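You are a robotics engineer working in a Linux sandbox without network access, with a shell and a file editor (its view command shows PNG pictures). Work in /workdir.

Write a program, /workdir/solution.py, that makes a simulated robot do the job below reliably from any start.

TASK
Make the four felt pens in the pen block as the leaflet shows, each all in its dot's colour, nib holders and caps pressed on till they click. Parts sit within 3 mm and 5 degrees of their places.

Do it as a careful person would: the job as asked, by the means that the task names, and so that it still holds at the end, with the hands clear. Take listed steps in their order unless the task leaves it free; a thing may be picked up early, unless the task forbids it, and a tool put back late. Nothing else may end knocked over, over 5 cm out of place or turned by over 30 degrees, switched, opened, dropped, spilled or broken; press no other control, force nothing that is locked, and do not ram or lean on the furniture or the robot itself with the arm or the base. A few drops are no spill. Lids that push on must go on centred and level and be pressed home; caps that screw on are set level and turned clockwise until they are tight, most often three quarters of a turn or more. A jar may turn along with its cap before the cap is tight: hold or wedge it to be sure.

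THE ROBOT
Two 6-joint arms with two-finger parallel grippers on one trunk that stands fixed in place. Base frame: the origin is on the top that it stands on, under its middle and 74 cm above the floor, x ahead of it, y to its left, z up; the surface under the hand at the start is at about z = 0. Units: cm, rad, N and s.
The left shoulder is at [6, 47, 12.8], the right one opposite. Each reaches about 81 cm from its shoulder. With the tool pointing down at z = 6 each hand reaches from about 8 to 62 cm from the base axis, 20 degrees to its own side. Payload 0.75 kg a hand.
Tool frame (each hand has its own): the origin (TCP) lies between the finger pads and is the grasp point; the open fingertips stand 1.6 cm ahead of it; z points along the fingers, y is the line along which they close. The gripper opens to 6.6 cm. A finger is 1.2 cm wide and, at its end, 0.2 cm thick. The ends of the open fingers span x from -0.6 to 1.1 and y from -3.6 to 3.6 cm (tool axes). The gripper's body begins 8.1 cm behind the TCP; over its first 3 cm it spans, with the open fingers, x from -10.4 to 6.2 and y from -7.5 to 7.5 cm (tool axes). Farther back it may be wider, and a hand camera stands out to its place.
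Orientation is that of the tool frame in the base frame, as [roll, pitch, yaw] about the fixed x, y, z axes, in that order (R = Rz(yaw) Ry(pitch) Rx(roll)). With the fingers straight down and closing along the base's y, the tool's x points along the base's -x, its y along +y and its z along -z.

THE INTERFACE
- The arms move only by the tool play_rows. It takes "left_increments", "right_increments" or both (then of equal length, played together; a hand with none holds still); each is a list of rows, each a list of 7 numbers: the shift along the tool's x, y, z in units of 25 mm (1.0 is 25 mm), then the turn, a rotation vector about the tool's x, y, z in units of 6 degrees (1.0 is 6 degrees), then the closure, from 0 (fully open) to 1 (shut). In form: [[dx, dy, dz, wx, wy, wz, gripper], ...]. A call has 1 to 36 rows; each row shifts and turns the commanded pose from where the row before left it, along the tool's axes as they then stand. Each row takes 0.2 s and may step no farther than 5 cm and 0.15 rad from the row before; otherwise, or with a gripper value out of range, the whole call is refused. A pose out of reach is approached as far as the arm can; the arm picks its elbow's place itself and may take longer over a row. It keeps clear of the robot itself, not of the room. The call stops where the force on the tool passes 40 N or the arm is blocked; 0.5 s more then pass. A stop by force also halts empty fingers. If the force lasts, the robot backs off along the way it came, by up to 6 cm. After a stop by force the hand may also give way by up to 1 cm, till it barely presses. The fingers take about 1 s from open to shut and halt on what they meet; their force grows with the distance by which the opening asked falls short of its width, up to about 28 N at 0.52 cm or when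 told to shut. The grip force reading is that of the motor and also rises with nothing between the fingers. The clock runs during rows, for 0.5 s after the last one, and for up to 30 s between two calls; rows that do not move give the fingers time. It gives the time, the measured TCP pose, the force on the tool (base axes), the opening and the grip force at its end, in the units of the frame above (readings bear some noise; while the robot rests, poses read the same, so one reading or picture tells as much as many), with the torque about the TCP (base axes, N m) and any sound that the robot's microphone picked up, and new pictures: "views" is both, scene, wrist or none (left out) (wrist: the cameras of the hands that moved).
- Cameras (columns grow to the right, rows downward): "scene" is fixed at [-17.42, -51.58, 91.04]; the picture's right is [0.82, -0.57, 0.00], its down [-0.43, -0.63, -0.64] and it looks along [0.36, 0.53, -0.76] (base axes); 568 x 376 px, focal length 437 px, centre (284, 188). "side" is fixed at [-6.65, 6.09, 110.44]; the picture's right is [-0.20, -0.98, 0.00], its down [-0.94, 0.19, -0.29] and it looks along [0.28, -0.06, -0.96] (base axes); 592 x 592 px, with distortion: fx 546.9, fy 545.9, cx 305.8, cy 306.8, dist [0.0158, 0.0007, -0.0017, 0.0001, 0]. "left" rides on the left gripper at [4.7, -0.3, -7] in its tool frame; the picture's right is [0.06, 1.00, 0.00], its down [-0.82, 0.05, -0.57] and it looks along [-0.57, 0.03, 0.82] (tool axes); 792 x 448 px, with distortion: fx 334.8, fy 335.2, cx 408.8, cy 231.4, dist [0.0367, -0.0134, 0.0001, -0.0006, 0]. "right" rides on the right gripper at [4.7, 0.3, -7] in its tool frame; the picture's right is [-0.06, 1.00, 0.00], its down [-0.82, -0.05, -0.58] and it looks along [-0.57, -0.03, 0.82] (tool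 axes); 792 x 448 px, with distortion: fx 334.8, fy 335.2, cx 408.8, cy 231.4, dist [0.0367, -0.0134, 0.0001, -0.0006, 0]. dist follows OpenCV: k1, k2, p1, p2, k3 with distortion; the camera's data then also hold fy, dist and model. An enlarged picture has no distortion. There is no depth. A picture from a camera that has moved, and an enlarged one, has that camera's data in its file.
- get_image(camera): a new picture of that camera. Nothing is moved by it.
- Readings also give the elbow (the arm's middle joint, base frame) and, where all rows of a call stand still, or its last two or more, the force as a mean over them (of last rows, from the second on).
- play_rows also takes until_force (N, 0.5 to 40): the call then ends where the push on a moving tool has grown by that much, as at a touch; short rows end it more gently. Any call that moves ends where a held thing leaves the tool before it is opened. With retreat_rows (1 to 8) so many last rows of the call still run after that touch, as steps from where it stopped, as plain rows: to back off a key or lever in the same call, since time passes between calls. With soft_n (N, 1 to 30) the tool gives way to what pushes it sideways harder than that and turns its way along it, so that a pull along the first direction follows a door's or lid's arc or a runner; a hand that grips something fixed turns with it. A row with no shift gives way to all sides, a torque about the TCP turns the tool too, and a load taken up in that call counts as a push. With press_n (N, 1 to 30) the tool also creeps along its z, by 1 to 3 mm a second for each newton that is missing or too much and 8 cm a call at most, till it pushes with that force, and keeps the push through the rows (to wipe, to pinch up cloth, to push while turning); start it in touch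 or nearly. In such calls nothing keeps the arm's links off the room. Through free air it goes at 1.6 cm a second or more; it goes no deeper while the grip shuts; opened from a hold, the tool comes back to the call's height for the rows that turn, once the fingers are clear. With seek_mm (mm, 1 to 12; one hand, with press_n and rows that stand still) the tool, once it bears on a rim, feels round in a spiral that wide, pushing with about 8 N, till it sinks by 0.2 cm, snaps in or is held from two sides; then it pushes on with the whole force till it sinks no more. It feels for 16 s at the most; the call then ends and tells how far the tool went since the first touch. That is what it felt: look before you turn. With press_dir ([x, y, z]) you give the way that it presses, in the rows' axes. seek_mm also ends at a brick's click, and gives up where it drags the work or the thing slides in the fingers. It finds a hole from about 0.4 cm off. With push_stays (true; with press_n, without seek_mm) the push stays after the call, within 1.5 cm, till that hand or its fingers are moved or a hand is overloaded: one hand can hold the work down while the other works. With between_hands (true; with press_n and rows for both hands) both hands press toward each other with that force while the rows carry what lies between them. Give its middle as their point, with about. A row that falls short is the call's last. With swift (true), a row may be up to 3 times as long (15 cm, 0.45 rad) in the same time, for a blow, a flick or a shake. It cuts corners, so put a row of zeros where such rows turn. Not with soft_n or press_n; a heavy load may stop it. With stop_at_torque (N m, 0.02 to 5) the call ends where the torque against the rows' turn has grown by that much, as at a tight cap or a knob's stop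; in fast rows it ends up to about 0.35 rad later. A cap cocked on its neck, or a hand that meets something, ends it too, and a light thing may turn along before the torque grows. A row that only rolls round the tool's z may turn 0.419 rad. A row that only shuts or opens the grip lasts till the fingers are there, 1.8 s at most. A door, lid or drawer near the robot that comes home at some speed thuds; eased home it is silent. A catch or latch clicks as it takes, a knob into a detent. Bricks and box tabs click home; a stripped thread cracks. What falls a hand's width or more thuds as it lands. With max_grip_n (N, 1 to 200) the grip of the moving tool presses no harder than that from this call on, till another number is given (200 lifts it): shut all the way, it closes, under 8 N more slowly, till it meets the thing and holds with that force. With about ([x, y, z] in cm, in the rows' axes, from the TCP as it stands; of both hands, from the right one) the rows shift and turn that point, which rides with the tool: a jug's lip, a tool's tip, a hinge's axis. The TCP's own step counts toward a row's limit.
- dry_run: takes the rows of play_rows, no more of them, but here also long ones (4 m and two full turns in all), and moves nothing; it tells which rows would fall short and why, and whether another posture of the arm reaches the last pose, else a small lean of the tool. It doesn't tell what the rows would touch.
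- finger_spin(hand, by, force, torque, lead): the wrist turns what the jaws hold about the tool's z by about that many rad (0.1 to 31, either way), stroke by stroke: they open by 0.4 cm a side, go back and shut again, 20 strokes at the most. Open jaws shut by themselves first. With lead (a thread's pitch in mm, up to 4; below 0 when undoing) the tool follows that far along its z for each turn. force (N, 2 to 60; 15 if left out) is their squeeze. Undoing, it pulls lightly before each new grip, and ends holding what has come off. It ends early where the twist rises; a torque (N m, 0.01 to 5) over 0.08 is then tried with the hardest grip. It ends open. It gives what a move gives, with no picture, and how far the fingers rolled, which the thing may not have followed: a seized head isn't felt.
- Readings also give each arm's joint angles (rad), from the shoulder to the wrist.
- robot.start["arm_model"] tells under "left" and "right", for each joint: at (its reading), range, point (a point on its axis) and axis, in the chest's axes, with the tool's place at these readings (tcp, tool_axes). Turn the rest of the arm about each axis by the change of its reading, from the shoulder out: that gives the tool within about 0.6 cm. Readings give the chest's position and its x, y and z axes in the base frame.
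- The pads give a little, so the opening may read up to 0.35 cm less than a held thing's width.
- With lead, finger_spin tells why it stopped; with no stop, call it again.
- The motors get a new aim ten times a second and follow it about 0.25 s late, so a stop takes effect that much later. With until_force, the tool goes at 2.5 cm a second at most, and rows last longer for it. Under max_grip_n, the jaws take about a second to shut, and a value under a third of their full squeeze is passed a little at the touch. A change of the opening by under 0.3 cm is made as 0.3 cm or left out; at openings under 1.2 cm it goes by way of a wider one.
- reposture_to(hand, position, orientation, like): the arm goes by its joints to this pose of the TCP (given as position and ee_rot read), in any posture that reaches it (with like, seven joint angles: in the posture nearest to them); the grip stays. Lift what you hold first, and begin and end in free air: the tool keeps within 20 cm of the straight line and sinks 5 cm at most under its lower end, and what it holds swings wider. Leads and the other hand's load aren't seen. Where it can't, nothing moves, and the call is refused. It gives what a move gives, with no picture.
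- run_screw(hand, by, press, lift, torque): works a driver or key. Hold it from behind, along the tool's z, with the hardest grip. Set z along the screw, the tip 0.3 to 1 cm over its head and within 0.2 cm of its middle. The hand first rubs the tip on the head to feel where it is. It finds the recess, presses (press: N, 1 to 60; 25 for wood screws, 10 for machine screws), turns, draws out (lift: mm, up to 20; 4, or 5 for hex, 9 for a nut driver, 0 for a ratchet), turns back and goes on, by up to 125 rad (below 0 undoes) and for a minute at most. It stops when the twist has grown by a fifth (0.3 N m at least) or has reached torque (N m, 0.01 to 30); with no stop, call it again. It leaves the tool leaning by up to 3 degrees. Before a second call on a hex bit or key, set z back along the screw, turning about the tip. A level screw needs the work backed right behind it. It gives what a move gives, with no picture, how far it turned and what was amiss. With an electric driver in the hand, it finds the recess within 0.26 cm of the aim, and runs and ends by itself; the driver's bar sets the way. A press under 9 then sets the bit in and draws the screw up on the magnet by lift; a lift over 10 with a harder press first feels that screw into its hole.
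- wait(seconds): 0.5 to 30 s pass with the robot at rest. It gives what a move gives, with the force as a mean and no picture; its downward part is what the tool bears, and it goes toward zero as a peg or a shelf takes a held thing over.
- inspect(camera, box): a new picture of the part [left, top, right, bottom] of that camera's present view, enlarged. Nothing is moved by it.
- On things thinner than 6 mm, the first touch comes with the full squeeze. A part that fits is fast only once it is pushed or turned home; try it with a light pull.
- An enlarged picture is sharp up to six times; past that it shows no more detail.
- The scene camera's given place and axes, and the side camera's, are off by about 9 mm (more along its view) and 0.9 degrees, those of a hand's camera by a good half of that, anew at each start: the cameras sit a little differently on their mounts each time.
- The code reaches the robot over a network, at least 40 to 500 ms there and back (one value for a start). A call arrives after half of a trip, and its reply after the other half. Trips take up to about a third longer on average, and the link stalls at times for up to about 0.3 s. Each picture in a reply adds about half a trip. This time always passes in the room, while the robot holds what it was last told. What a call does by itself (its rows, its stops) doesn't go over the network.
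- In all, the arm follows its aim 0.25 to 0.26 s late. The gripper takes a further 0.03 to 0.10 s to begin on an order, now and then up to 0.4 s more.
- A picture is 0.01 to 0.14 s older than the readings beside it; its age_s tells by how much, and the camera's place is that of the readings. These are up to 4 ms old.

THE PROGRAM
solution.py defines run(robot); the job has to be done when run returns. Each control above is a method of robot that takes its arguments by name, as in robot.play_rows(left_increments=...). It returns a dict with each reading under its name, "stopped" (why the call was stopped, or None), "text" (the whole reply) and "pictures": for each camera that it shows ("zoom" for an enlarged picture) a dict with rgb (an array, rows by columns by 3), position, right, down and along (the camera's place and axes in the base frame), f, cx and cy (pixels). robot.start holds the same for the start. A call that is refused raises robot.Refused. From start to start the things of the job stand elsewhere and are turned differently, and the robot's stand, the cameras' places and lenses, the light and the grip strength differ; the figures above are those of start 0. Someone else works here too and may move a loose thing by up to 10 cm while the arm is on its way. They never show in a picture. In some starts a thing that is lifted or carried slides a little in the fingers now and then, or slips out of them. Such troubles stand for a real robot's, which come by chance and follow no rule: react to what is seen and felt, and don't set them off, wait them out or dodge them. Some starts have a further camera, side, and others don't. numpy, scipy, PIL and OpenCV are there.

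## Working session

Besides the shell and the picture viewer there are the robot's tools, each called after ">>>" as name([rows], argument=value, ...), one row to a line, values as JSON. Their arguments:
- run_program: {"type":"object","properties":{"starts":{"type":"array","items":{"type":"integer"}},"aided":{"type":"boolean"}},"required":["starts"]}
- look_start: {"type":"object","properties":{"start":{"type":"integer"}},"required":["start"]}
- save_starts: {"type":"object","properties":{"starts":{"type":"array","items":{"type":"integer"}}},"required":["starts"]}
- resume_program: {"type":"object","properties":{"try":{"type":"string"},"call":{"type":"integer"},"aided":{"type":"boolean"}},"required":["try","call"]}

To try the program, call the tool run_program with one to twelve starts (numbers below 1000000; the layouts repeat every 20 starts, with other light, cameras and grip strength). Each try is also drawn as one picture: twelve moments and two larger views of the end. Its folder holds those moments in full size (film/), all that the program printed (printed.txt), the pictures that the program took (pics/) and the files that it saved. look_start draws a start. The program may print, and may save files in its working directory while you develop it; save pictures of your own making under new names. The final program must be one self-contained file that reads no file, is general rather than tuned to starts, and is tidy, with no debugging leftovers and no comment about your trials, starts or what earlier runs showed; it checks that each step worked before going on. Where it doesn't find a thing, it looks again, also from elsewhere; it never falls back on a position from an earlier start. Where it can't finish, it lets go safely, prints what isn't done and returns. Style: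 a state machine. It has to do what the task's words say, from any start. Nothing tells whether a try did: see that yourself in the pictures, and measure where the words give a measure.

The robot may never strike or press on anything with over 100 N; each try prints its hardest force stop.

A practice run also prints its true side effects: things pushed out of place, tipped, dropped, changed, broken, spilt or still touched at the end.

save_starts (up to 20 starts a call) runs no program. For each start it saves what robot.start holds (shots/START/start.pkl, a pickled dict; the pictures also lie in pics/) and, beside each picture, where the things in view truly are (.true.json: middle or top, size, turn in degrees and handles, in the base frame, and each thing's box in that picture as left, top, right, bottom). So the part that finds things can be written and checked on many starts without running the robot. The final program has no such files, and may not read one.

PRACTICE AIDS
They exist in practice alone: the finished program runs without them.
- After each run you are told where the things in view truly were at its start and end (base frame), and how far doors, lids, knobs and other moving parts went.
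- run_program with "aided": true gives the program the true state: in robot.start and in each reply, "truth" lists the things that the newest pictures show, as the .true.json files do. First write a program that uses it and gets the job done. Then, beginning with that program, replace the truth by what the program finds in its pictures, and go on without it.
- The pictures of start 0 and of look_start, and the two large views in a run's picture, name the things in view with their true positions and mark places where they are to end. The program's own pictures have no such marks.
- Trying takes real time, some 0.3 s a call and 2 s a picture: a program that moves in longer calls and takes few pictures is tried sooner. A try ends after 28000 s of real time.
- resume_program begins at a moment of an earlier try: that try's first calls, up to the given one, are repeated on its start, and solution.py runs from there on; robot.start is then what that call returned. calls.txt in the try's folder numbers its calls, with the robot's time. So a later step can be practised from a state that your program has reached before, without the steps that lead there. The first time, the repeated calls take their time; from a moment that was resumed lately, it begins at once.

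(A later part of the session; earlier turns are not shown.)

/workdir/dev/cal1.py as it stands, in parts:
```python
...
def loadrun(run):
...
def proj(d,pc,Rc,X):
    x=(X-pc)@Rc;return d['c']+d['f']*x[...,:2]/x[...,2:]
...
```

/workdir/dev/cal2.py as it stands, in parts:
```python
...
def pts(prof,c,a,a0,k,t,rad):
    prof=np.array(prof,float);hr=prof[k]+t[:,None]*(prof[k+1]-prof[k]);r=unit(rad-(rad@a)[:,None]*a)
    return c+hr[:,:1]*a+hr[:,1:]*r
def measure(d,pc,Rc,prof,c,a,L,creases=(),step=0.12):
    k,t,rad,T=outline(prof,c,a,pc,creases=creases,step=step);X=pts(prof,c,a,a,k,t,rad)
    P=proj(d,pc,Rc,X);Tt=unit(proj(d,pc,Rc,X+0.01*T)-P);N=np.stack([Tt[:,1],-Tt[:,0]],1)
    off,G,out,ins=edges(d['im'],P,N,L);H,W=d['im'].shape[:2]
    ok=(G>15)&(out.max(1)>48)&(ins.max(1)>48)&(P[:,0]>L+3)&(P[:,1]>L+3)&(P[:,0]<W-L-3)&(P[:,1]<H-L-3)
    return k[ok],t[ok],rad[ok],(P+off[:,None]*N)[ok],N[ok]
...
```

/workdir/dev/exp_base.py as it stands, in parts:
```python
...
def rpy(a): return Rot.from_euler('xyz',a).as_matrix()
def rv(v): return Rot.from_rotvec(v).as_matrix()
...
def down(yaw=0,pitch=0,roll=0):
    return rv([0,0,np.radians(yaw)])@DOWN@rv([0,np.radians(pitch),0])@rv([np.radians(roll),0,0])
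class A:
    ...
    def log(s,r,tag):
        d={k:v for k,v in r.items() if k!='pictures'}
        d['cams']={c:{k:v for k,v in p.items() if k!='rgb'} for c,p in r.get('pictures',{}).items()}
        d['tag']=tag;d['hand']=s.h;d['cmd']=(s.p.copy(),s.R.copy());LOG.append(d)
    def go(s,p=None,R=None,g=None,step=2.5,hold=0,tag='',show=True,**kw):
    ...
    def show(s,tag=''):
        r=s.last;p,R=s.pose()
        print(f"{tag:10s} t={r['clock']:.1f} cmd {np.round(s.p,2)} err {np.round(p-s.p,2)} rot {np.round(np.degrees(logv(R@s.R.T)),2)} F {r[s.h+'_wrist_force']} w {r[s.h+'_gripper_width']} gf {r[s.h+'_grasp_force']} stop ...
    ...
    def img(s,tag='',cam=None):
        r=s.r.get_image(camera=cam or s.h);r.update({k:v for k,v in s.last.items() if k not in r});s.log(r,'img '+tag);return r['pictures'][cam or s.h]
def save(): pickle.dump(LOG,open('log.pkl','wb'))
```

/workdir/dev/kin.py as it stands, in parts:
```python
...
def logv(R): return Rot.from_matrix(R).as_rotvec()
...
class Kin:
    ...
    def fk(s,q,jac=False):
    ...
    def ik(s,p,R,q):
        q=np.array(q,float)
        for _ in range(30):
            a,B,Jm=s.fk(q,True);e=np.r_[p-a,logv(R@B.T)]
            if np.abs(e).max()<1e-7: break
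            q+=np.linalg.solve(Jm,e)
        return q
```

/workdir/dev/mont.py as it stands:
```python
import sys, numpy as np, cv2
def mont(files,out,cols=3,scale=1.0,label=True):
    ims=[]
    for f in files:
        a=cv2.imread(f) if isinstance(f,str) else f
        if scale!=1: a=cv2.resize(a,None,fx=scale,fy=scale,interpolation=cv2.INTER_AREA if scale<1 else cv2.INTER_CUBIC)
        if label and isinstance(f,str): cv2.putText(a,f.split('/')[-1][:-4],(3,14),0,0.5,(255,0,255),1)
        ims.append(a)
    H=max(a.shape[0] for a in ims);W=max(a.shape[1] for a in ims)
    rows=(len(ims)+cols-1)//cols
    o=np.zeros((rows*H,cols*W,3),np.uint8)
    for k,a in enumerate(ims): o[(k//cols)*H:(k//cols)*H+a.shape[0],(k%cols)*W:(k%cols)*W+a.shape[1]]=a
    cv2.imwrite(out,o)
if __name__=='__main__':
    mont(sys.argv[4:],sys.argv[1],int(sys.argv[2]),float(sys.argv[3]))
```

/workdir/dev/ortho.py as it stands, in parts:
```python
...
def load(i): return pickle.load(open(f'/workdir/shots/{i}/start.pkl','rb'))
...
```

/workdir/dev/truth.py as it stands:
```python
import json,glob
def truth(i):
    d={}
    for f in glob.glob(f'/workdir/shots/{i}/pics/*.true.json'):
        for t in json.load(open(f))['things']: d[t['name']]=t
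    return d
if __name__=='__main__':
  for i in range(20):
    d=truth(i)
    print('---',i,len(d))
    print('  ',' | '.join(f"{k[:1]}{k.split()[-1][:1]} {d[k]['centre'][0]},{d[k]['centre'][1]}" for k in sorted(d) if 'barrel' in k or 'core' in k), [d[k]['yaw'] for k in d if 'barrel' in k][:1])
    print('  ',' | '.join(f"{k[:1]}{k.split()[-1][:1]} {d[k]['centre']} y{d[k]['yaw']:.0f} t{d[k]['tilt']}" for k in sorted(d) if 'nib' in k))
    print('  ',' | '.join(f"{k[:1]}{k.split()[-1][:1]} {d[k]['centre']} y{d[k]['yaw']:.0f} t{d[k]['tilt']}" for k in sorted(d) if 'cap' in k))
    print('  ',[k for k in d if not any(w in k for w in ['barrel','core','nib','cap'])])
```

View /workdir/viz/a.png

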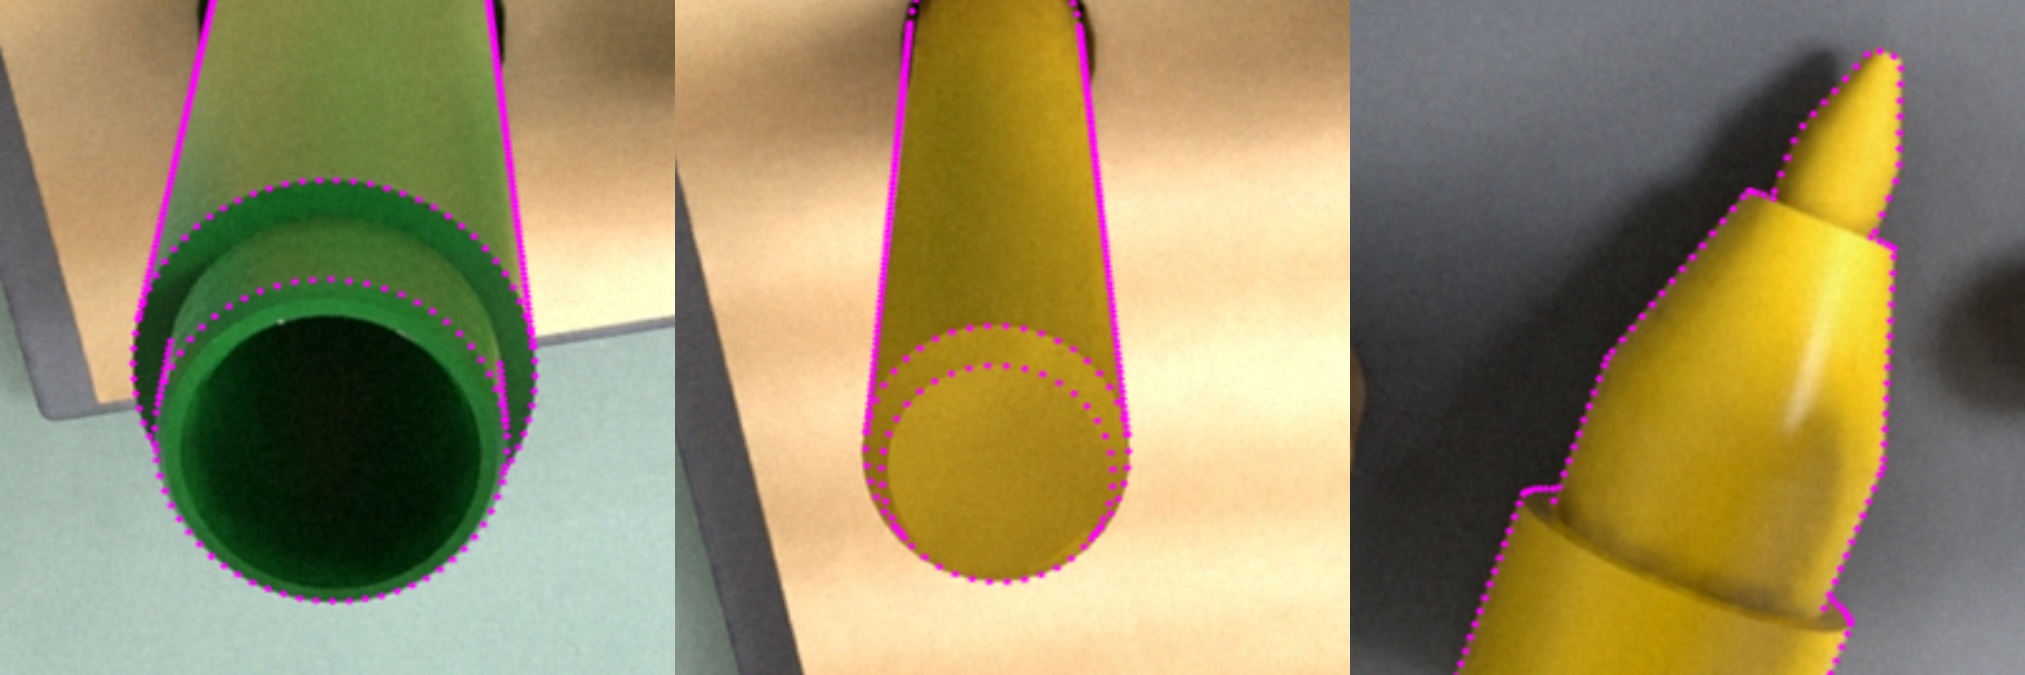

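```bash
cd /workdir; cat > dev/cal4.py <<'E'
import sys; sys.path.insert(0,'/workdir/dev')
from cal2 import *
st=pickle.load(open('shots/0/start.pkl','rb'))
D=loadrun('runs/004_start0');T=truth(0)
BAR=[(3.2,1.0),(8.1,1.0),(8.1,0.826),(8.9,0.826),(8.9,0.765),(8.8,0.7)]
COR=[(3.2,0.6),(9.55,0.6),(9.8,0.52),(9.8,0)]
# lattice
names=[c+' pen barrel' for c in('green','red','blue','yellow')]+[c+' ink core' for c in('yellow','blue','red','green')]
P=np.array([T[n]['centre'][:2] for n in names])
def lat(x): 
    c,s=np.cos(x[2]),np.sin(x[2]);return x[:2]+np.array([[u,v] for u in(3.5,-3.5) for v in(-7.5,-2.5,2.5,7.5)])@np.array([[c,s],[-s,c]])
x=least_squares(lambda x:(lat(x)-P).ravel(),[26,36,.1]).x;print(x,abs(lat(x)-P).max());P=np.c_[lat(x),np.full(8,0.8)]
ez=np.array([0,0,1.]);ims=[];out=[]
x=np.array([0.7,0.9,-1.0,0.05,-0.03,-0.04])
for d in D:
    if not('rack' in d['tag'] or 'barrel' in d['tag'] or 'core' in d['tag']): continue
    best=None
    hsv=cv2.cvtColor(d['im'],cv2.COLOR_RGB2HSV)
    for x0 in [x,np.array([0.7,1.1,-1.0,0.05,-0.02,-0.05]),np.array([1,1.2,-1.0,0.04,-0.01,-0.04]),np.array([0.4,1.2,-0.5,0.05,-0.02,-0.05])]:
      x=x0.copy()
      for L in (14,12,8,6,4,3,2,2):
        pc,Rc=d['pc']+x[:3],rv(x[3:])@d['Rc']
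        E=[measure(d,pc,Rc,BAR if i<4 else COR,P[i],ez,L*d['f']/335 if L>3 else L) for i in range(8)]
        X=np.concatenate([pts(BAR if i<4 else COR,P[i],ez,ez,*e[:3]) for i,e in enumerate(E)]);Q=np.concatenate([e[3] for e in E]);N=np.concatenate([e[4] for e in E])
        r=least_squares(lambda x:np.r_[((proj(d,d['pc']+x[:3],rv(x[3:])@d['Rc'],X)-Q)*N).sum(1),(x-x0)*[1,1,1,30,30,30]],x,loss='cauchy',f_scale=max(L/4,.5));x=r.x
      sc=(abs(r.fun)<0.5).sum()
      if best is None or sc>best[0]: best=(sc,x,np.median(abs(r.fun)))
    sc,x,med=best;d['x']=x;h='left'
    p=np.array(d[h+'_position']);ptrue=d['pc']+x[:3]+rv(x[3:])@(p-d['pc'])
    print(d['file'][-13:],sc,f'{med:.2f}','dcam',x[:3],'dtcp',ptrue-p,'rot',np.degrees(x[3:]),np.array(d[h+'_joint angles'])[J])
    out.append({k:v for k,v in d.items() if k!='im'})
pickle.dump(out,open('dev/cal_rack.pkl','wb'))
E
python3 dev/cal4.py
```

```text
[26.39 36.33  0.14] 0.045999934843504064
/002_left.png 593 0.33 dcam [ 0.64  0.37 -0.58] dtcp [ 0.72  0.56 -0.52] rot [ 3.26 -0.59 -2.47] [ 0.55 -0.48  2.06  0.    1.57  0.55]
/004_left.png 581 0.32 dcam [ 0.66  0.47 -0.72] dtcp [ 0.74  0.6  -0.66] rot [ 3.14 -0.63 -2.97] [ 0.55 -0.48  2.24  0.    1.36  0.55]
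/007_left.png 594 0.33 dcam [ 0.65  0.53 -0.76] dtcp [ 0.8   0.66 -0.65] rot [ 3.13 -1.19 -3.02] [ 0.67 -0.58  2.33  0.    1.39  0.67]
/009_left.png 558 0.34 dcam [ 0.42  0.59 -0.87] dtcp [ 0.74  0.71 -0.63] rot [ 2.94 -1.61 -3.2 ] [ 0.81 -0.4   2.2   0.    1.34  1.25]
/012_left.png 421 0.41 dcam [ 0.71  0.22 -0.4 ] dtcp [ 0.58  0.41 -0.53] rot [ 3.46  0.29 -3.02] [ 0.27 -0.55  2.31  0.01  1.38 -0.17]
/014_left.png 602 0.30 dcam [ 0.31  0.38 -0.77] dtcp [ 0.34  0.62 -0.75] rot [ 2.48 -0.07 -3.1 ] [ 0.39 -0.21  2.    0.13  1.67  0.37]
/017_left.png 660 0.38 dcam [ 1.17  0.39 -0.59] dtcp [ 1.38  0.37 -0.28] rot [ 3.05 -2.52 -2.21] [ 1.14 -0.82  2.42 -0.33  1.39  1.18]
/019_left.png 677 0.31 dcam [-0.04  0.43 -0.86] dtcp [ 0.34  0.75 -0.6 ] rot [ 2.99 -1.22 -2.85] [ 0.68 -0.29  2.04 -0.    1.39  2.07]
/022_left.png 664 0.28 dcam [ 0.61 -0.31 -0.39] dtcp [ 0.34  0.06 -0.66] rot [ 3.34  0.36 -2.93] [ 0.23 -0.46  2.17  0.01  1.42 -1.17]
/024_zoom.png 176 0.21 dcam [ 0.56  0.41 -0.63] dtcp [ 0.66  0.48 -0.56] rot [ 3.   -0.72 -3.55] [ 0.62 -0.13  2.06  0.01  1.22  0.61]
/027_zoom.png 241 0.13 dcam [ 0.7   0.46 -0.94] dtcp [ 0.86  0.53 -0.83] rot [ 2.87 -1.21 -3.3 ] [ 0.8  -0.28  2.17  0.    1.24  0.8 ]
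```

```bash
cd /workdir; cat > dev/cal5.py <<'E'
import sys; sys.path.insert(0,'/workdir/dev')
from cal2 import *
st=pickle.load(open('shots/0/start.pkl','rb'))
B=pickle.load(open('dev/cal_block.pkl','rb'));Rk=pickle.load(open('dev/cal_rack.pkl','rb'))
h='left';K=Kin(st,h);O=np.array([27.8,5,3.5])
S=[d for d in Rk+B if d['hand']==h and not(d['file'][-12:-9] in('059','061','064','066'))]
def feats(d):
    q=np.array(d[h+'_joint angles'])[J];p,R,Jm=K.fk(q,True)
    qc=K.ik(*d['cmd'],q)
    return q,p,R,Jm,q-qc
for d in S: d['ft']=feats(d)
def res(z,mode):
    r=[]
    for d in S:
        q,p,R,Jm,e=d['ft'];dq=z[:6].copy()
        if mode>0:
            wr=p-14*R[:,2];grav=-np.array([Jm[2,i]+np.cross(Jm[3:,i],wr-p)[2] for i in range(6)])/50
            dq+=z[16:22]*grav
        p2,R2=K.fk(q+dq)
        pt=np.array(d[h+'_position']);Rt=rpy(d[h+'_ee_rot']);
        pcam=Rt.T@(d['pc']-pt)+z[6:9];Rcam=rv(z[9:12])@Rt.T@d['Rc']
        pp=p2+R2@pcam;RR=R2@Rcam
        x=d['x'];pc=d['pc']+x[:3];Rc=rv(x[3:])@d['Rc']
        if 'block' in d['tag'] or 'grip' in d['tag']: pc=O+z[12:15]+rv([0,0,z[15]])@(pc-O);Rc=rv([0,0,z[15]])@Rc
        r.append(np.r_[(pp-pc)*10,np.degrees(logv(RR@Rc.T))*3])
    return np.array(r)
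for mode in (0,1):
    sg=np.r_[[.05]*6,[.5]*3,[.01]*3,[3]*3,.1,[.03]*6]
    z=least_squares(lambda z:np.r_[res(z,mode).ravel(),z/sg],np.zeros(22)).x
    print('off',np.degrees(z[:6]),'mount',z[6:9],np.degrees(z[9:12]),'block',O+z[12:15],np.degrees(z[15]),'flex',np.degrees(z[16:]))
    r=res(z,mode);print(np.sqrt((r**2).mean(0))/[1,1,1,3,3,3])
for d,a in zip(S,r): print(d['file'][-13:],a[:3],a[3:]/3,d['ft'][4]*1000)
E
python3 dev/cal5.py
```

```text
off [ 1.23  0.81 -0.13 -3.19  0.47 -1.2 ] mount [-0.36  0.09  0.39] [-0.05 -0.06  0.02] block [27.4   4.38  3.31] -0.23163040419514833 flex [0. 0. 0. 0. 0. 0.]
[1.04 1.43 1.22 0.2  0.18 0.09]
off [ 1.22  0.98 -0.   -3.17  0.45 -1.21] mount [-0.36  0.09  0.37] [-0.08 -0.08  0.02] block [27.4   4.4   3.39] -0.22649955112900236 flex [ 0.   -0.27 -0.18 -0.99  0.03  0.  ]
[1.04 1.43 1.17 0.21 0.17 0.09]
/002_left.png [ 0.47  0.32 -0.94] [ 0.11 -0.17 -0.09] [ 3.44  6.9  -8.7  -0.39 -3.39 -1.78]
/004_left.png [-0.57  0.37  0.49] [ 0.21 -0.05 -0.14] [ 3.44 -6.57 -7.18 -0.4   3.56 -2.7 ]
/007_left.png [0.26 0.15 0.78] [0.15 0.15 0.04] [-1.07  6.52 -3.68 -0.47 -9.98 -0.22]
/009_left.png [ 0.24 -0.52  0.39] [0.18 0.06 0.04] [-3.77 -6.44  7.38 -0.75  2.27 -3.15]
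/012_left.png [-0.85  1.83 -0.76] [-0.15 -0.01  0.04] [-3.87  6.37 -3.23  9.14 -9.41 -6.78]
/014_left.png [ 0.09  0.12 -0.78] [ 0.45 -0.06 -0.07] [ 0.02 -2.8   6.36  1.98 -1.77 -6.32]
/017_left.png [-1.63 -1.01  2.36] [-0.12 -0.03 -0.06] [ 7.63 -1.04 -1.98 -6.96 -5.56 11.11]
/019_left.png [-0.03  0.41 -1.54] [ 0.43  0.32 -0.11] [ 3.59 -7.11 12.24 -2.71 -5.3  -5.77]
/022_left.png [-0.24  1.82  0.27] [-0.14 -0.08  0.03] [-1.77  8.87 -6.16  7.71 -5.51 -5.83]
/024_zoom.png [-0.73  0.03 -1.68] [ 0.15 -0.09  0.05] [-3.15 -8.2  13.44  4.53 -2.4  -7.21]
/027_zoom.png [-1.26 -0.49  1.4 ] [ 0.11 -0.24 -0.04] [ -3.74   6.39  -2.22   1.42 -13.24  -5.78]
/030_left.png [ 1.86 -0.29 -2.15] [-0.18  0.29  0.06] [ 3.43 -4.38 11.68 -3.71 -6.15 -2.83]
/033_left.png [ 0.28  0.12 -0.06] [-0.13  0.07 -0.  ] [ 3.43 -1.31 -7.51 -3.72  4.98 -0.64]
/035_left.png [-1.99  0.04  1.06] [-0.22  0.02 -0.14] [ 4.36 -1.08 -8.59 -3.73  5.8   5.36]
/038_left.png [-0.68  3.24 -0.15] [-0.28  0.1   0.02] [ 3.56  2.92 -0.6  -3.73  1.88 -2.65]
/040_left.png [ 0.47 -3.03  1.04] [-0.22  0.18 -0.12] [ 2.63 20.3  -6.79 -3.72  1.6   3.63]
/043_left.png [ 2.49 -0.66  0.91] [-0.    0.29  0.2 ] [ 1.72 -3.85 12.11 -5.75 -5.04 -0.32]
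/045_left.png [-0.69 -2.6   0.02] [-0.21  0.15 -0.1 ] [ 6.29 23.57 -2.78 -9.33 -2.02  9.29]
/048_left.png [-0.28  3.    0.22] [-0.15  0.27  0.  ] [ 0.79  5.68 -5.05 -7.75  5.07 -1.48]
/050_left.png [-0.16  0.23 -1.69] [0.15 0.06 0.12] [ 4.75 10.83  3.04 -7.06 -3.67  4.19]
/053_left.png [ 0.28 -0.48  1.64] [-0.26  0.13 -0.03] [ -66.94   36.77  -64.82  134.27   41.46 -123.94]
/056_zoom.png [-1.58  0.42 -0.85] [-0.19 -0.28 -0.  ] [-55.57  47.69 -66.51 104.28  75.98 -72.64]
```

```bash
cd /workdir; sed -i 's/pc=O+z\[12:15\]+rv(\[0,0,z\[15\]\])@(pc-O)/pc=O+z[12:15]+rv([0,0,z[15]])@(pc-O)*(1+z[22])/; s/\[.03\]\*6\]/[.03]*6,.1,[.5]*6]/; s/np.zeros(22)/np.zeros(29)/; s/np.degrees(z\[16:\]))/np.degrees(z[16:22]),"pitch",5*(1+z[22]),"fric",z[23:])/; s/for mode in (0,1)/for mode in (0,1,2)/; s/        p2,R2=K.fk(q+dq)/        if mode>1 and abs(e).max()<0.04: dq+=z[23:]*e\n        p2,R2=K.fk(q+dq)/' dev/cal5.py; python3 dev/cal5.py | cut -c1-220 | sed 's/ \[[^]]*\]$//' 
```

```text
off [ 1.33  0.71 -0.43 -3.17  0.91 -1.13] mount [-0.42  0.1   0.59] [-0.03 -0.09  0.02] block [27.04  4.36  3.99] -0.2557527006818705 flex [0. 0. 0. 0. 0. 0.] pitch 4.783922021618881 fric
[0.71 0.57 1.04 0.2  0.17 0.09]
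off [ 1.33  0.87 -1.07 -3.16  0.89 -1.13] mount [-0.42  0.1   0.56] [-0.06 -0.1   0.02] block [27.03  4.37  4.08] -0.25257364189978004 flex [-0.   -0.25  1.14 -0.94  0.14 -0.  ] pitch 4.78098345318594 fric [0. 0. 0. 0. 0
[0.7  0.56 0.96 0.21 0.17 0.09]
off [ 1.32  0.89 -1.05 -3.17  0.86 -1.13] mount [-0.41  0.11  0.55] [-0.07 -0.03  0.03] block [27.03  4.38  4.08] -0.2659073879393587 flex [-0.   -0.29  1.12 -0.92  0.17 -0.  ] pitch 4.783714422698594 fric [ 0.09  0.01 -
[0.72 0.55 0.95 0.2  0.15 0.09]
/002_left.png [ 0.29  0.56 -1.12] [ 0.13 -0.09 -0.11]
/004_left.png [-0.5   0.46  0.39] [ 0.25  0.05 -0.17]
/007_left.png [0.59 0.24 0.59] [0.14 0.16 0.03]
/009_left.png [ 0.44 -0.2   0.52] [0.18 0.09 0.04]
/012_left.png [-0.58  1.27 -0.98] [-0.27  0.05  0.07]
/014_left.png [-0.18 -0.04 -0.46] [ 0.41 -0.06 -0.14]
/017_left.png [-0.59 -0.53  2.31] [-0.11 -0.08  0.02]
/019_left.png [-0.36  0.77 -1.29] [ 0.39  0.25 -0.16]
/022_left.png [-0.45  0.9  -0.01] [-0.2  -0.03  0.03]
/024_zoom.png [-0.19 -0.47 -1.28] [ 0.06 -0.06  0.07]
/027_zoom.png [-0.75 -0.79  1.45] [ 0.03 -0.24 -0.04]
/030_left.png [1.67 0.04 1.3 ] [-0.21  0.26  0.07]
/033_left.png [ 0.26  0.21 -0.17] [-0.05  0.08  0.01]
/035_left.png [-1.03 -0.15 -0.77] [-0.14  0.03 -0.13]
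/038_left.png [-0.89  0.33 -0.27] [-0.23  0.11  0.03]
/040_left.png [ 0.77 -0.09  0.42] [-0.18  0.18 -0.11]
/043_left.png [ 0.96 -0.73  0.77] [-0.04  0.22  0.2 ]
/045_left.png [ 0.07 -0.14 -0.54] [-0.13  0.04 -0.11]
/048_left.png [ 0.17  0.56 -0.11] [-0.08  0.2   0.02]
/050_left.png [ 0.26  0.3  -0.81] [ 0.18 -0.01  0.02]
/053_left.png [-1.15 -0.73  0.98] [-0.29  0.14  0.09]
/056_zoom.png [-1.1   0.39 -0.8 ] [-0.19 -0.23 -0.01]
```

```bash
cd /workdir; cat > dev/an2.py <<'E'
import sys; sys.path.insert(0,'/workdir/dev')
from kin import *
np.set_printoptions(precision=2,suppress=True,linewidth=200)
st=pickle.load(open('shots/0/start.pkl','rb'));K=Kin(st,'left')
L=pickle.load(open('runs/003_start0/log.pkl','rb'))
E=[];T=[]
for d in L[4:]:
    q=np.array(d['left_joint angles'])[J];p,R,Jm=K.fk(q,True);qc=K.ik(*d['cmd'],q)
    Jm[:3]/=100;E.append(q-qc);T.append(Jm.T@np.r_[d['left_wrist_force'],d['left_torque']])
E=np.array(E);T=np.array(T)
for j in range(6):
    a,b=np.polyfit(E[:,j],T[:,j],1);print(j,'kp',a.round(1),'tau0',b.round(2),'e0 mrad',(-b/a*1000).round(1),'corr',np.corrcoef(E[:,j],T[:,j])[0,1].round(2),'tau range',np.percentile(T[:,j],[10,90]))
q=np.array(L[4]['left_joint angles'])[J];print(K.fk(q,True)[2])
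p,R=K.fk(np.zeros(6));print(p,R)
for h in('left','right'):
    K=Kin(st,h);R=np.eye(3);t=np.zeros(3)
    for i in range(6):
        print(R@K.ax[i],R@K.pt[i]+t);Ri=rv(K.ax[i]*(-K.q0[i]));t=R@(K.pt[i]-Ri@K.pt[i])+t;R=R@Ri
    print(K.fk(np.zeros(6)))
E
python3 dev/an2.py
```

```text
0 kp 11.1 tau0 0.01 e0 mrad -1.0 corr 0.09 tau range [-0.28  0.33]
1 kp -21.2 tau0 0.65 e0 mrad 30.5 corr -0.3 tau range [-0.58  1.22]
2 kp 203.1 tau0 0.91 e0 mrad -4.5 corr 0.89 tau range [-2.24  2.02]
3 kp -15.9 tau0 -0.04 e0 mrad -2.7 corr -0.24 tau range [-0.1   0.14]
4 kp -210.6 tau0 0.89 e0 mrad 4.2 corr -0.74 tau range [-1.76  1.25]
5 kp 3.3 tau0 -0.0 e0 mrad 1.0 corr 0.41 tau range [-0.02  0.03]
[[-44.07   0.12 -10.23 -17.84  -8.88  -0.  ]
 [-21.89  -0.25  20.6   -8.86  17.88   0.01]
 [ -0.   -49.2  -29.36  -0.01   0.49   0.  ]
 [  0.     0.9    0.9   -0.44   0.9    0.01]
 [  0.     0.44   0.44   0.89   0.44  -0.02]
 [ -1.     0.    -0.     0.1   -0.     1.  ]]
[11.97 46.99 92.76] [[ 1.  0. -0.]
 [-0.  1.  0.]
 [ 0. -0.  1.]]
[ 0.  0. -1.] [ 6.02 46.99  7.98]
[-0.  1.  0.] [ 6.02 46.99 12.78]
[-0.  1.  0.] [11.97 46.99 42.78]
[-0.  0. -1.] [11.97 46.98 62.79]
[-0.  1.  0.] [11.98 46.99 72.79]
[-0. -0. -1.] [11.98 46.99 83.26]
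(array([11.97, 46.99, 92.76]), array([[ 1.,  0., -0.],
       [-0.,  1.,  0.],
       [ 0., -0.,  1.]]))
[0. 0. 1.] [  6.01 -46.99   7.99]
[-0.  1.  0.] [  6.01 -46.99  12.79]
[-0.  1.  0.] [ 11.97 -46.99  42.79]
[-0. -0.  1.] [ 11.97 -46.99  62.78]
[-0.  1.  0.] [ 11.96 -46.99  72.78]
[-0. -0.  1.] [ 11.96 -46.99  83.26]
(array([ 11.95, -46.99,  92.77]), array([[ 1., -0., -0.],
       [ 0.,  1., -0.],
       [ 0.,  0.,  1.]]))
```

```bash
cd /workdir; cat > dev/e3.py <<'E'
def anchor(a,p,R):
    t=a.last['clock']
    r=a.r.reposture_to(hand=a.h,position=[float(x) for x in p],orientation=[float(x) for x in Rot.from_matrix(R).as_euler('xyz')])
    a.p=np.array(p,float);a.R=R;a.last=r;a.log(r,'anchor');a.show('anchor')
def fric(a,K):
    q=K.ik(a.p,a.R,np.array(a.last[a.h+'_joint angles'])[J])
    d=np.array([.02,.04,-.04,.03,.03,.03])
    a.go(*K.fk(q+d),step=1.5,show=False)
    a.go(*K.fk(q),hold=1,tag='fr-',show=False)
    a.go(*K.fk(q-d),step=1.5,show=False)
    a.go(*K.fk(q),hold=1,tag='fr+',show=False)
def run(robot):
    a=A(robot,'left');b=A(robot,'right');Ka=Kin(robot.start,'left');Kb=Kin(robot.start,'right')
    t=time.time()
    anchor(b,[24,-40,28],down(0));fric(b,Kb)
    anchor(a,[22,-2,27],down(0));a.img('survey');fric(a,Ka)
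    a.go([22,14,27],down(0),step=4);fric(a,Ka)
    a.go([22,30,27],down(0),step=4);a.img('survey');fric(a,Ka)
    for p,R in [([18,-28,28],down(0,15)),([24,-28,28],down(0)),([38,-28,28],down(0))]:
        b.go(p,R,step=4,hold=1,tag='survey');b.img('survey')
    fric(b,Kb)
    b.go([22,-2,27],down(0),step=4,hold=1);b.img('survey');fric(b,Kb)
    print('real',time.time()-t)
    save()
E
cat dev/exp_base.py dev/kin.py dev/e3.py > solution.py
```

```text
(no output)
```

>>> run_program(starts=[1,4,9,13])

```text
start 1: the program crashed; ended at 6 s after 6 calls; force stops 0; side effects: none; picture: runs/005_start1/film.png
truly, at the start (base frame, cm): red pen barrel middle [30.7, 30.0, 5.3], turned -86.0 degrees; red ink core middle [23.3, 34.5, 5.7], turned -86.0 degrees; yellow pen barrel middle [29.9, 40.0, 5.3], turned -86.0 degrees; yellow ink core middle [24.1, 24.5, 5.7], turned -86.0 degrees; green pen barrel middle [31.0, 25.0, 5.3], turned -86.0 degrees; green ink core middle [22.9, 39.5, 5.7], turned -86.0 degrees; blue pen barrel middle [30.3, 35.0, 5.3], turned -86.0 degrees; blue ink core middle [23.7, 29.5, 5.7], turned -86.0 degrees; red nib holder middle [25.7, -20.6, 0.8], turned -68.0 degrees; red jumbo cap middle [29.1, -23.3, 1.8], turned -90.0 degrees; yellow nib holder middle [24.8, -30.1, 3.1], turned -91.0 degrees; yellow jumbo cap middle [31.8, -35.2, 2.8], turned -91.0 degrees; green nib holder middle [24.8, -35.1, 3.1], turned -91.0 degrees; green jumbo cap middle [31.5, -27.2, 1.8], turned 39.0 degrees; blue nib holder middle [36.2, -44.7, 0.8], turned 16.0 degrees; blue jumbo cap middle [27.7, -42.9, 1.8], turned 111.0 degrees
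truly, at the end (base frame, cm): red pen barrel middle [30.7, 30.0, 5.3], turned -86.0 degrees; red ink core middle [23.3, 34.5, 5.7], turned -86.0 degrees; yellow pen barrel middle [29.9, 40.0, 5.3], turned -86.0 degrees; yellow ink core middle [24.1, 24.5, 5.7], turned -86.0 degrees; green pen barrel middle [31.0, 25.0, 5.3], turned -86.0 degrees; green ink core middle [22.9, 39.5, 5.7], turned -86.0 degrees; blue pen barrel middle [30.3, 35.0, 5.3], turned -86.0 degrees; blue ink core middle [23.7, 29.5, 5.7], turned -86.0 degrees; red nib holder middle [25.7, -20.6, 0.8], turned -68.0 degrees; red jumbo cap middle [29.1, -23.3, 1.8], turned -90.0 degrees; yellow nib holder middle [24.8, -30.1, 3.1], turned -91.0 degrees; yellow jumbo cap middle [31.8, -35.2, 2.8], turned -91.0 degrees; green nib holder middle [24.8, -35.1, 3.1], turned -91.0 degrees; green jumbo cap middle [31.5, -27.2, 1.8], turned 39.0 degrees; blue nib holder middle [36.2, -44.7, 0.8], turned 16.0 degrees; blue jumbo cap middle [27.7, -42.9, 1.8], turned 111.0 degrees
anchor     t=1.7 cmd [ 24. -40.  28.] err [ 0.25  0.17 -0.2 ] rot [-0.21  0.52  0.21] F [3.0, 0.5, 1.9] w 6.6 gf 0.1 stop None
Traceback (most recent call last):
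  File "solution.py", line 87, in run
    anchor(a,[22,-2,27],down(0));a.img('survey');fric(a,Ka)
    ~~~~~~^^^^^^^^^^^^^^^^^^^^^^
  File "solution.py", line 74, in anchor
    r=a.r.reposture_to(hand=a.h,position=[float(x) for x in p],orientation=[float(x) for x in Rot.from_matrix(R).as_euler('xyz')])
Refused: it found no way there; nothing moved

start 4: the program crashed; ended at 6 s after 6 calls; force stops 0; side effects: none; picture: runs/005_start4/film.png
truly, at the start (base frame, cm): red pen barrel middle [33.9, 33.5, 5.3], turned -91.0 degrees; red ink core middle [26.9, 38.6, 5.7], turned -91.0 degrees; yellow pen barrel middle [34.0, 43.5, 5.3], turned -91.0 degrees; yellow ink core middle [26.8, 28.6, 5.7], turned -91.0 degrees; green pen barrel middle [33.8, 28.5, 5.3], turned -91.0 degrees; green ink core middle [27.0, 43.6, 5.7], turned -91.0 degrees; blue pen barrel middle [33.9, 38.5, 5.3], turned -91.0 degrees; blue ink core middle [26.9, 33.6, 5.7], turned -91.0 degrees; red nib holder middle [40.5, -13.2, 0.8], turned 1.0 degrees; red jumbo cap middle [37.1, -37.8, 1.8], turned 51.0 degrees; yellow nib holder middle [29.6, -33.0, 1.6], turned -46.0 degrees; yellow jumbo cap middle [36.4, -30.2, 2.8], turned -83.0 degrees; green nib holder middle [32.2, -22.3, 1.6], turned 56.0 degrees; green jumbo cap middle [35.8, -25.3, 2.8], turned -83.0 degrees; blue nib holder middle [27.9, -41.4, 0.8], turned -35.0 degrees; blue jumbo cap middle [41.0, -8.5, 1.1], turned -3.0 degrees
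truly, at the end (base frame, cm): red pen barrel middle [33.9, 33.5, 5.3], turned -91.0 degrees; red ink core middle [26.9, 38.6, 5.7], turned -91.0 degrees; yellow pen barrel middle [34.0, 43.5, 5.3], turned -91.0 degrees; yellow ink core middle [26.8, 28.6, 5.7], turned -91.0 degrees; green pen barrel middle [33.8, 28.5, 5.3], turned -91.0 degrees; green ink core middle [27.0, 43.6, 5.7], turned -91.0 degrees; blue pen barrel middle [33.9, 38.5, 5.3], turned -91.0 degrees; blue ink core middle [26.9, 33.6, 5.7], turned -91.0 degrees; red nib holder middle [40.5, -13.2, 0.8], turned 1.0 degrees; red jumbo cap middle [37.1, -37.8, 1.8], turned 51.0 degrees; yellow nib holder middle [29.6, -33.0, 1.6], turned -46.0 degrees; yellow jumbo cap middle [36.4, -30.2, 2.8], turned -83.0 degrees; green nib holder middle [32.2, -22.3, 1.6], turned 56.0 degrees; green jumbo cap middle [35.8, -25.3, 2.8], turned -83.0 degrees; blue nib holder middle [27.9, -41.4, 0.8], turned -35.0 degrees; blue jumbo cap middle [41.0, -8.5, 1.1], turned -3.0 degrees
anchor     t=1.9 cmd [ 24. -40.  28.] err [ 0.21  0.15 -0.23] rot [-0.09  0.46  0.09] F [1.8, 1.3, 1.7] w 6.6 gf 0.1 stop None
Traceback (most recent call last):
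  File "solution.py", line 87, in run
    anchor(a,[22,-2,27],down(0));a.img('survey');fric(a,Ka)
    ~~~~~~^^^^^^^^^^^^^^^^^^^^^^
  File "solution.py", line 74, in anchor
    r=a.r.reposture_to(hand=a.h,position=[float(x) for x in p],orientation=[float(x) for x in Rot.from_matrix(R).as_euler('xyz')])
Refused: it found no way there; nothing moved

start 9: the program crashed; ended at 5 s after 6 calls; force stops 0; side effects: none; picture: runs/005_start9/film.png
truly, at the start (base frame, cm): red pen barrel middle [36.0, 34.6, 5.3], turned -69.0 degrees; red ink core middle [27.6, 36.7, 5.7], turned -69.0 degrees; yellow pen barrel middle [32.4, 43.9, 5.3], turned -69.0 degrees; yellow ink core middle [31.3, 27.4, 5.7], turned -69.0 degrees; green pen barrel middle [37.8, 29.9, 5.3], turned -69.0 degrees; green ink core middle [25.8, 41.4, 5.7], turned -69.0 degrees; blue pen barrel middle [34.2, 39.2, 5.3], turned -69.0 degrees; blue ink core middle [29.5, 32.0, 5.7], turned -69.0 degrees; red nib holder middle [33.4, -10.8, 0.8], turned -170.0 degrees; red jumbo cap middle [57.7, -40.3, 1.1], turned -93.0 degrees; yellow nib holder middle [31.5, -28.6, 1.6], turned 169.0 degrees; yellow jumbo cap middle [36.4, -33.6, 2.8], turned -87.0 degrees; green nib holder middle [26.8, -30.5, 1.6], turned -172.0 degrees; green jumbo cap middle [36.1, -28.6, 2.8], turned -87.0 degrees; blue nib holder middle [23.3, -42.1, 0.8], turned 140.0 degrees; blue jumbo cap middle [41.2, -4.6, 1.1], turned 40.0 degrees
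truly, at the end (base frame, cm): red pen barrel middle [36.0, 34.6, 5.3], turned -69.0 degrees; red ink core middle [27.6, 36.7, 5.7], turned -69.0 degrees; yellow pen barrel middle [32.4, 43.9, 5.3], turned -69.0 degrees; yellow ink core middle [31.3, 27.4, 5.7], turned -69.0 degrees; green pen barrel middle [37.8, 29.9, 5.3], turned -69.0 degrees; green ink core middle [25.8, 41.4, 5.7], turned -69.0 degrees; blue pen barrel middle [34.2, 39.2, 5.3], turned -69.0 degrees; blue ink core middle [29.5, 32.0, 5.7], turned -69.0 degrees; red nib holder middle [33.4, -10.8, 0.8], turned -170.0 degrees; red jumbo cap middle [57.7, -40.3, 1.1], turned -93.0 degrees; yellow nib holder middle [31.5, -28.6, 1.6], turned 169.0 degrees; yellow jumbo cap middle [36.4, -33.6, 2.8], turned -87.0 degrees; green nib holder middle [26.8, -30.5, 1.6], turned -172.0 degrees; green jumbo cap middle [36.1, -28.6, 2.8], turned -87.0 degrees; blue nib holder middle [23.3, -42.1, 0.8], turned 140.0 degrees; blue jumbo cap middle [41.2, -4.6, 1.1], turned 40.0 degrees
anchor     t=1.8 cmd [ 24. -40.  28.] err [ 0.05  0.11 -0.22] rot [-0.09  0.8   0.21] F [2.4, 1.2, 2.8] w 6.6 gf 0.1 stop None
Traceback (most recent call last):
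  File "solution.py", line 87, in run
    anchor(a,[22,-2,27],down(0));a.img('survey');fric(a,Ka)
    ~~~~~~^^^^^^^^^^^^^^^^^^^^^^
  File "solution.py", line 74, in anchor
    r=a.r.reposture_to(hand=a.h,position=[float(x) for x in p],orientation=[float(x) for x in Rot.from_matrix(R).as_euler('xyz')])
Refused: it found no way there; nothing moved

start 13: the program crashed; ended at 7 s after 6 calls; force stops 0; side effects: none; picture: runs/005_start13/film.png
truly, at the start (base frame, cm): red pen barrel middle [31.0, 29.2, 5.3], turned -82.0 degrees; red ink core middle [23.3, 33.1, 5.7], turned -82.0 degrees; yellow pen barrel middle [29.5, 39.1, 5.3], turned -82.0 degrees; yellow ink core middle [24.8, 23.2, 5.7], turned -82.0 degrees; green pen barrel middle [31.7, 24.2, 5.3], turned -82.0 degrees; green ink core middle [22.6, 38.0, 5.7], turned -82.0 degrees; blue pen barrel middle [30.3, 34.1, 5.3], turned -82.0 degrees; blue ink core middle [24.1, 28.2, 5.7], turned -82.0 degrees; red nib holder middle [28.7, -14.8, 0.8], turned -178.0 degrees; red jumbo cap middle [13.0, -13.4, 1.1], turned 36.0 degrees; yellow nib holder middle [25.0, -31.8, 3.1], turned -87.0 degrees; yellow jumbo cap middle [32.2, -36.5, 2.8], turned -87.0 degrees; green nib holder middle [25.3, -36.8, 3.1], turned -87.0 degrees; green jumbo cap middle [32.0, -31.5, 2.8], turned -87.0 degrees; blue nib holder middle [12.2, -22.3, 0.9], turned 62.0 degrees; blue jumbo cap middle [10.3, -19.8, 1.1], turned 59.0 degrees
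truly, at the end (base frame, cm): red pen barrel middle [31.0, 29.2, 5.3], turned -82.0 degrees; red ink core middle [23.3, 33.1, 5.7], turned -82.0 degrees; yellow pen barrel middle [29.5, 39.1, 5.3], turned -82.0 degrees; yellow ink core middle [24.8, 23.2, 5.7], turned -82.0 degrees; green pen barrel middle [31.7, 24.2, 5.3], turned -82.0 degrees; green ink core middle [22.6, 38.0, 5.7], turned -82.0 degrees; blue pen barrel middle [30.3, 34.1, 5.3], turned -82.0 degrees; blue ink core middle [24.1, 28.2, 5.7], turned -82.0 degrees; red nib holder middle [28.7, -14.8, 0.8], turned -178.0 degrees; red jumbo cap middle [13.0, -13.4, 1.1], turned 36.0 degrees; yellow nib holder middle [25.0, -31.8, 3.1], turned -87.0 degrees; yellow jumbo cap middle [32.2, -36.5, 2.8], turned -87.0 degrees; green nib holder middle [25.3, -36.8, 3.1], turned -87.0 degrees; green jumbo cap middle [32.0, -31.5, 2.8], turned -87.0 degrees; blue nib holder middle [12.2, -22.3, 0.9], turned 62.0 degrees; blue jumbo cap middle [10.3, -19.8, 1.1], turned 59.0 degrees
anchor     t=1.9 cmd [ 24. -40.  28.] err [ 0.21  0.2  -0.17] rot [-0.09  0.4   0.26] F [2.1, 2.4, 1.7] w 6.6 gf 0.0 stop None
Traceback (most recent call last):
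  File "solution.py", line 87, in run
    anchor(a,[22,-2,27],down(0));a.img('survey');fric(a,Ka)
    ~~~~~~^^^^^^^^^^^^^^^^^^^^^^
  File "solution.py", line 74, in anchor
    r=a.r.reposture_to(hand=a.h,position=[float(x) for x in p],orientation=[float(x) for x in Rot.from_matrix(R).as_euler('xyz')])
Refused: it found no way there; nothing moved
```

```bash
cd /workdir; ls runs
```

```text
002_start0
003_start0
004_start0
005_start1
005_start13
005_start4
005_start9
```

```bash
cd /workdir; python3 - <<'E'
s=open('dev/e3.py').read()
s=s.replace("anchor(a,[22,-2,27],down(0));a.img('survey')","anchor(a,[24,40,28],down(0));fric(a,Ka);a.go([24,-2,27],down(0),step=4,hold=1);a.img('survey')")
s=s.replace("b.go([22,-2,27]","b.go([24,-2,27]")
s=s.replace("    print('real',time.time()-t)\n","    print('real',time.time()-t,time.time())\n")
s=s.replace("a.show('anchor')","")
s=s.replace("step=4,hold=1","step=4,hold=1,show=False").replace("step=4)","step=4,show=False)")
open('dev/e3.py','w').write(s)
E
cat dev/exp_base.py dev/kin.py dev/e3.py > solution.py
```

```text
(no output)
```

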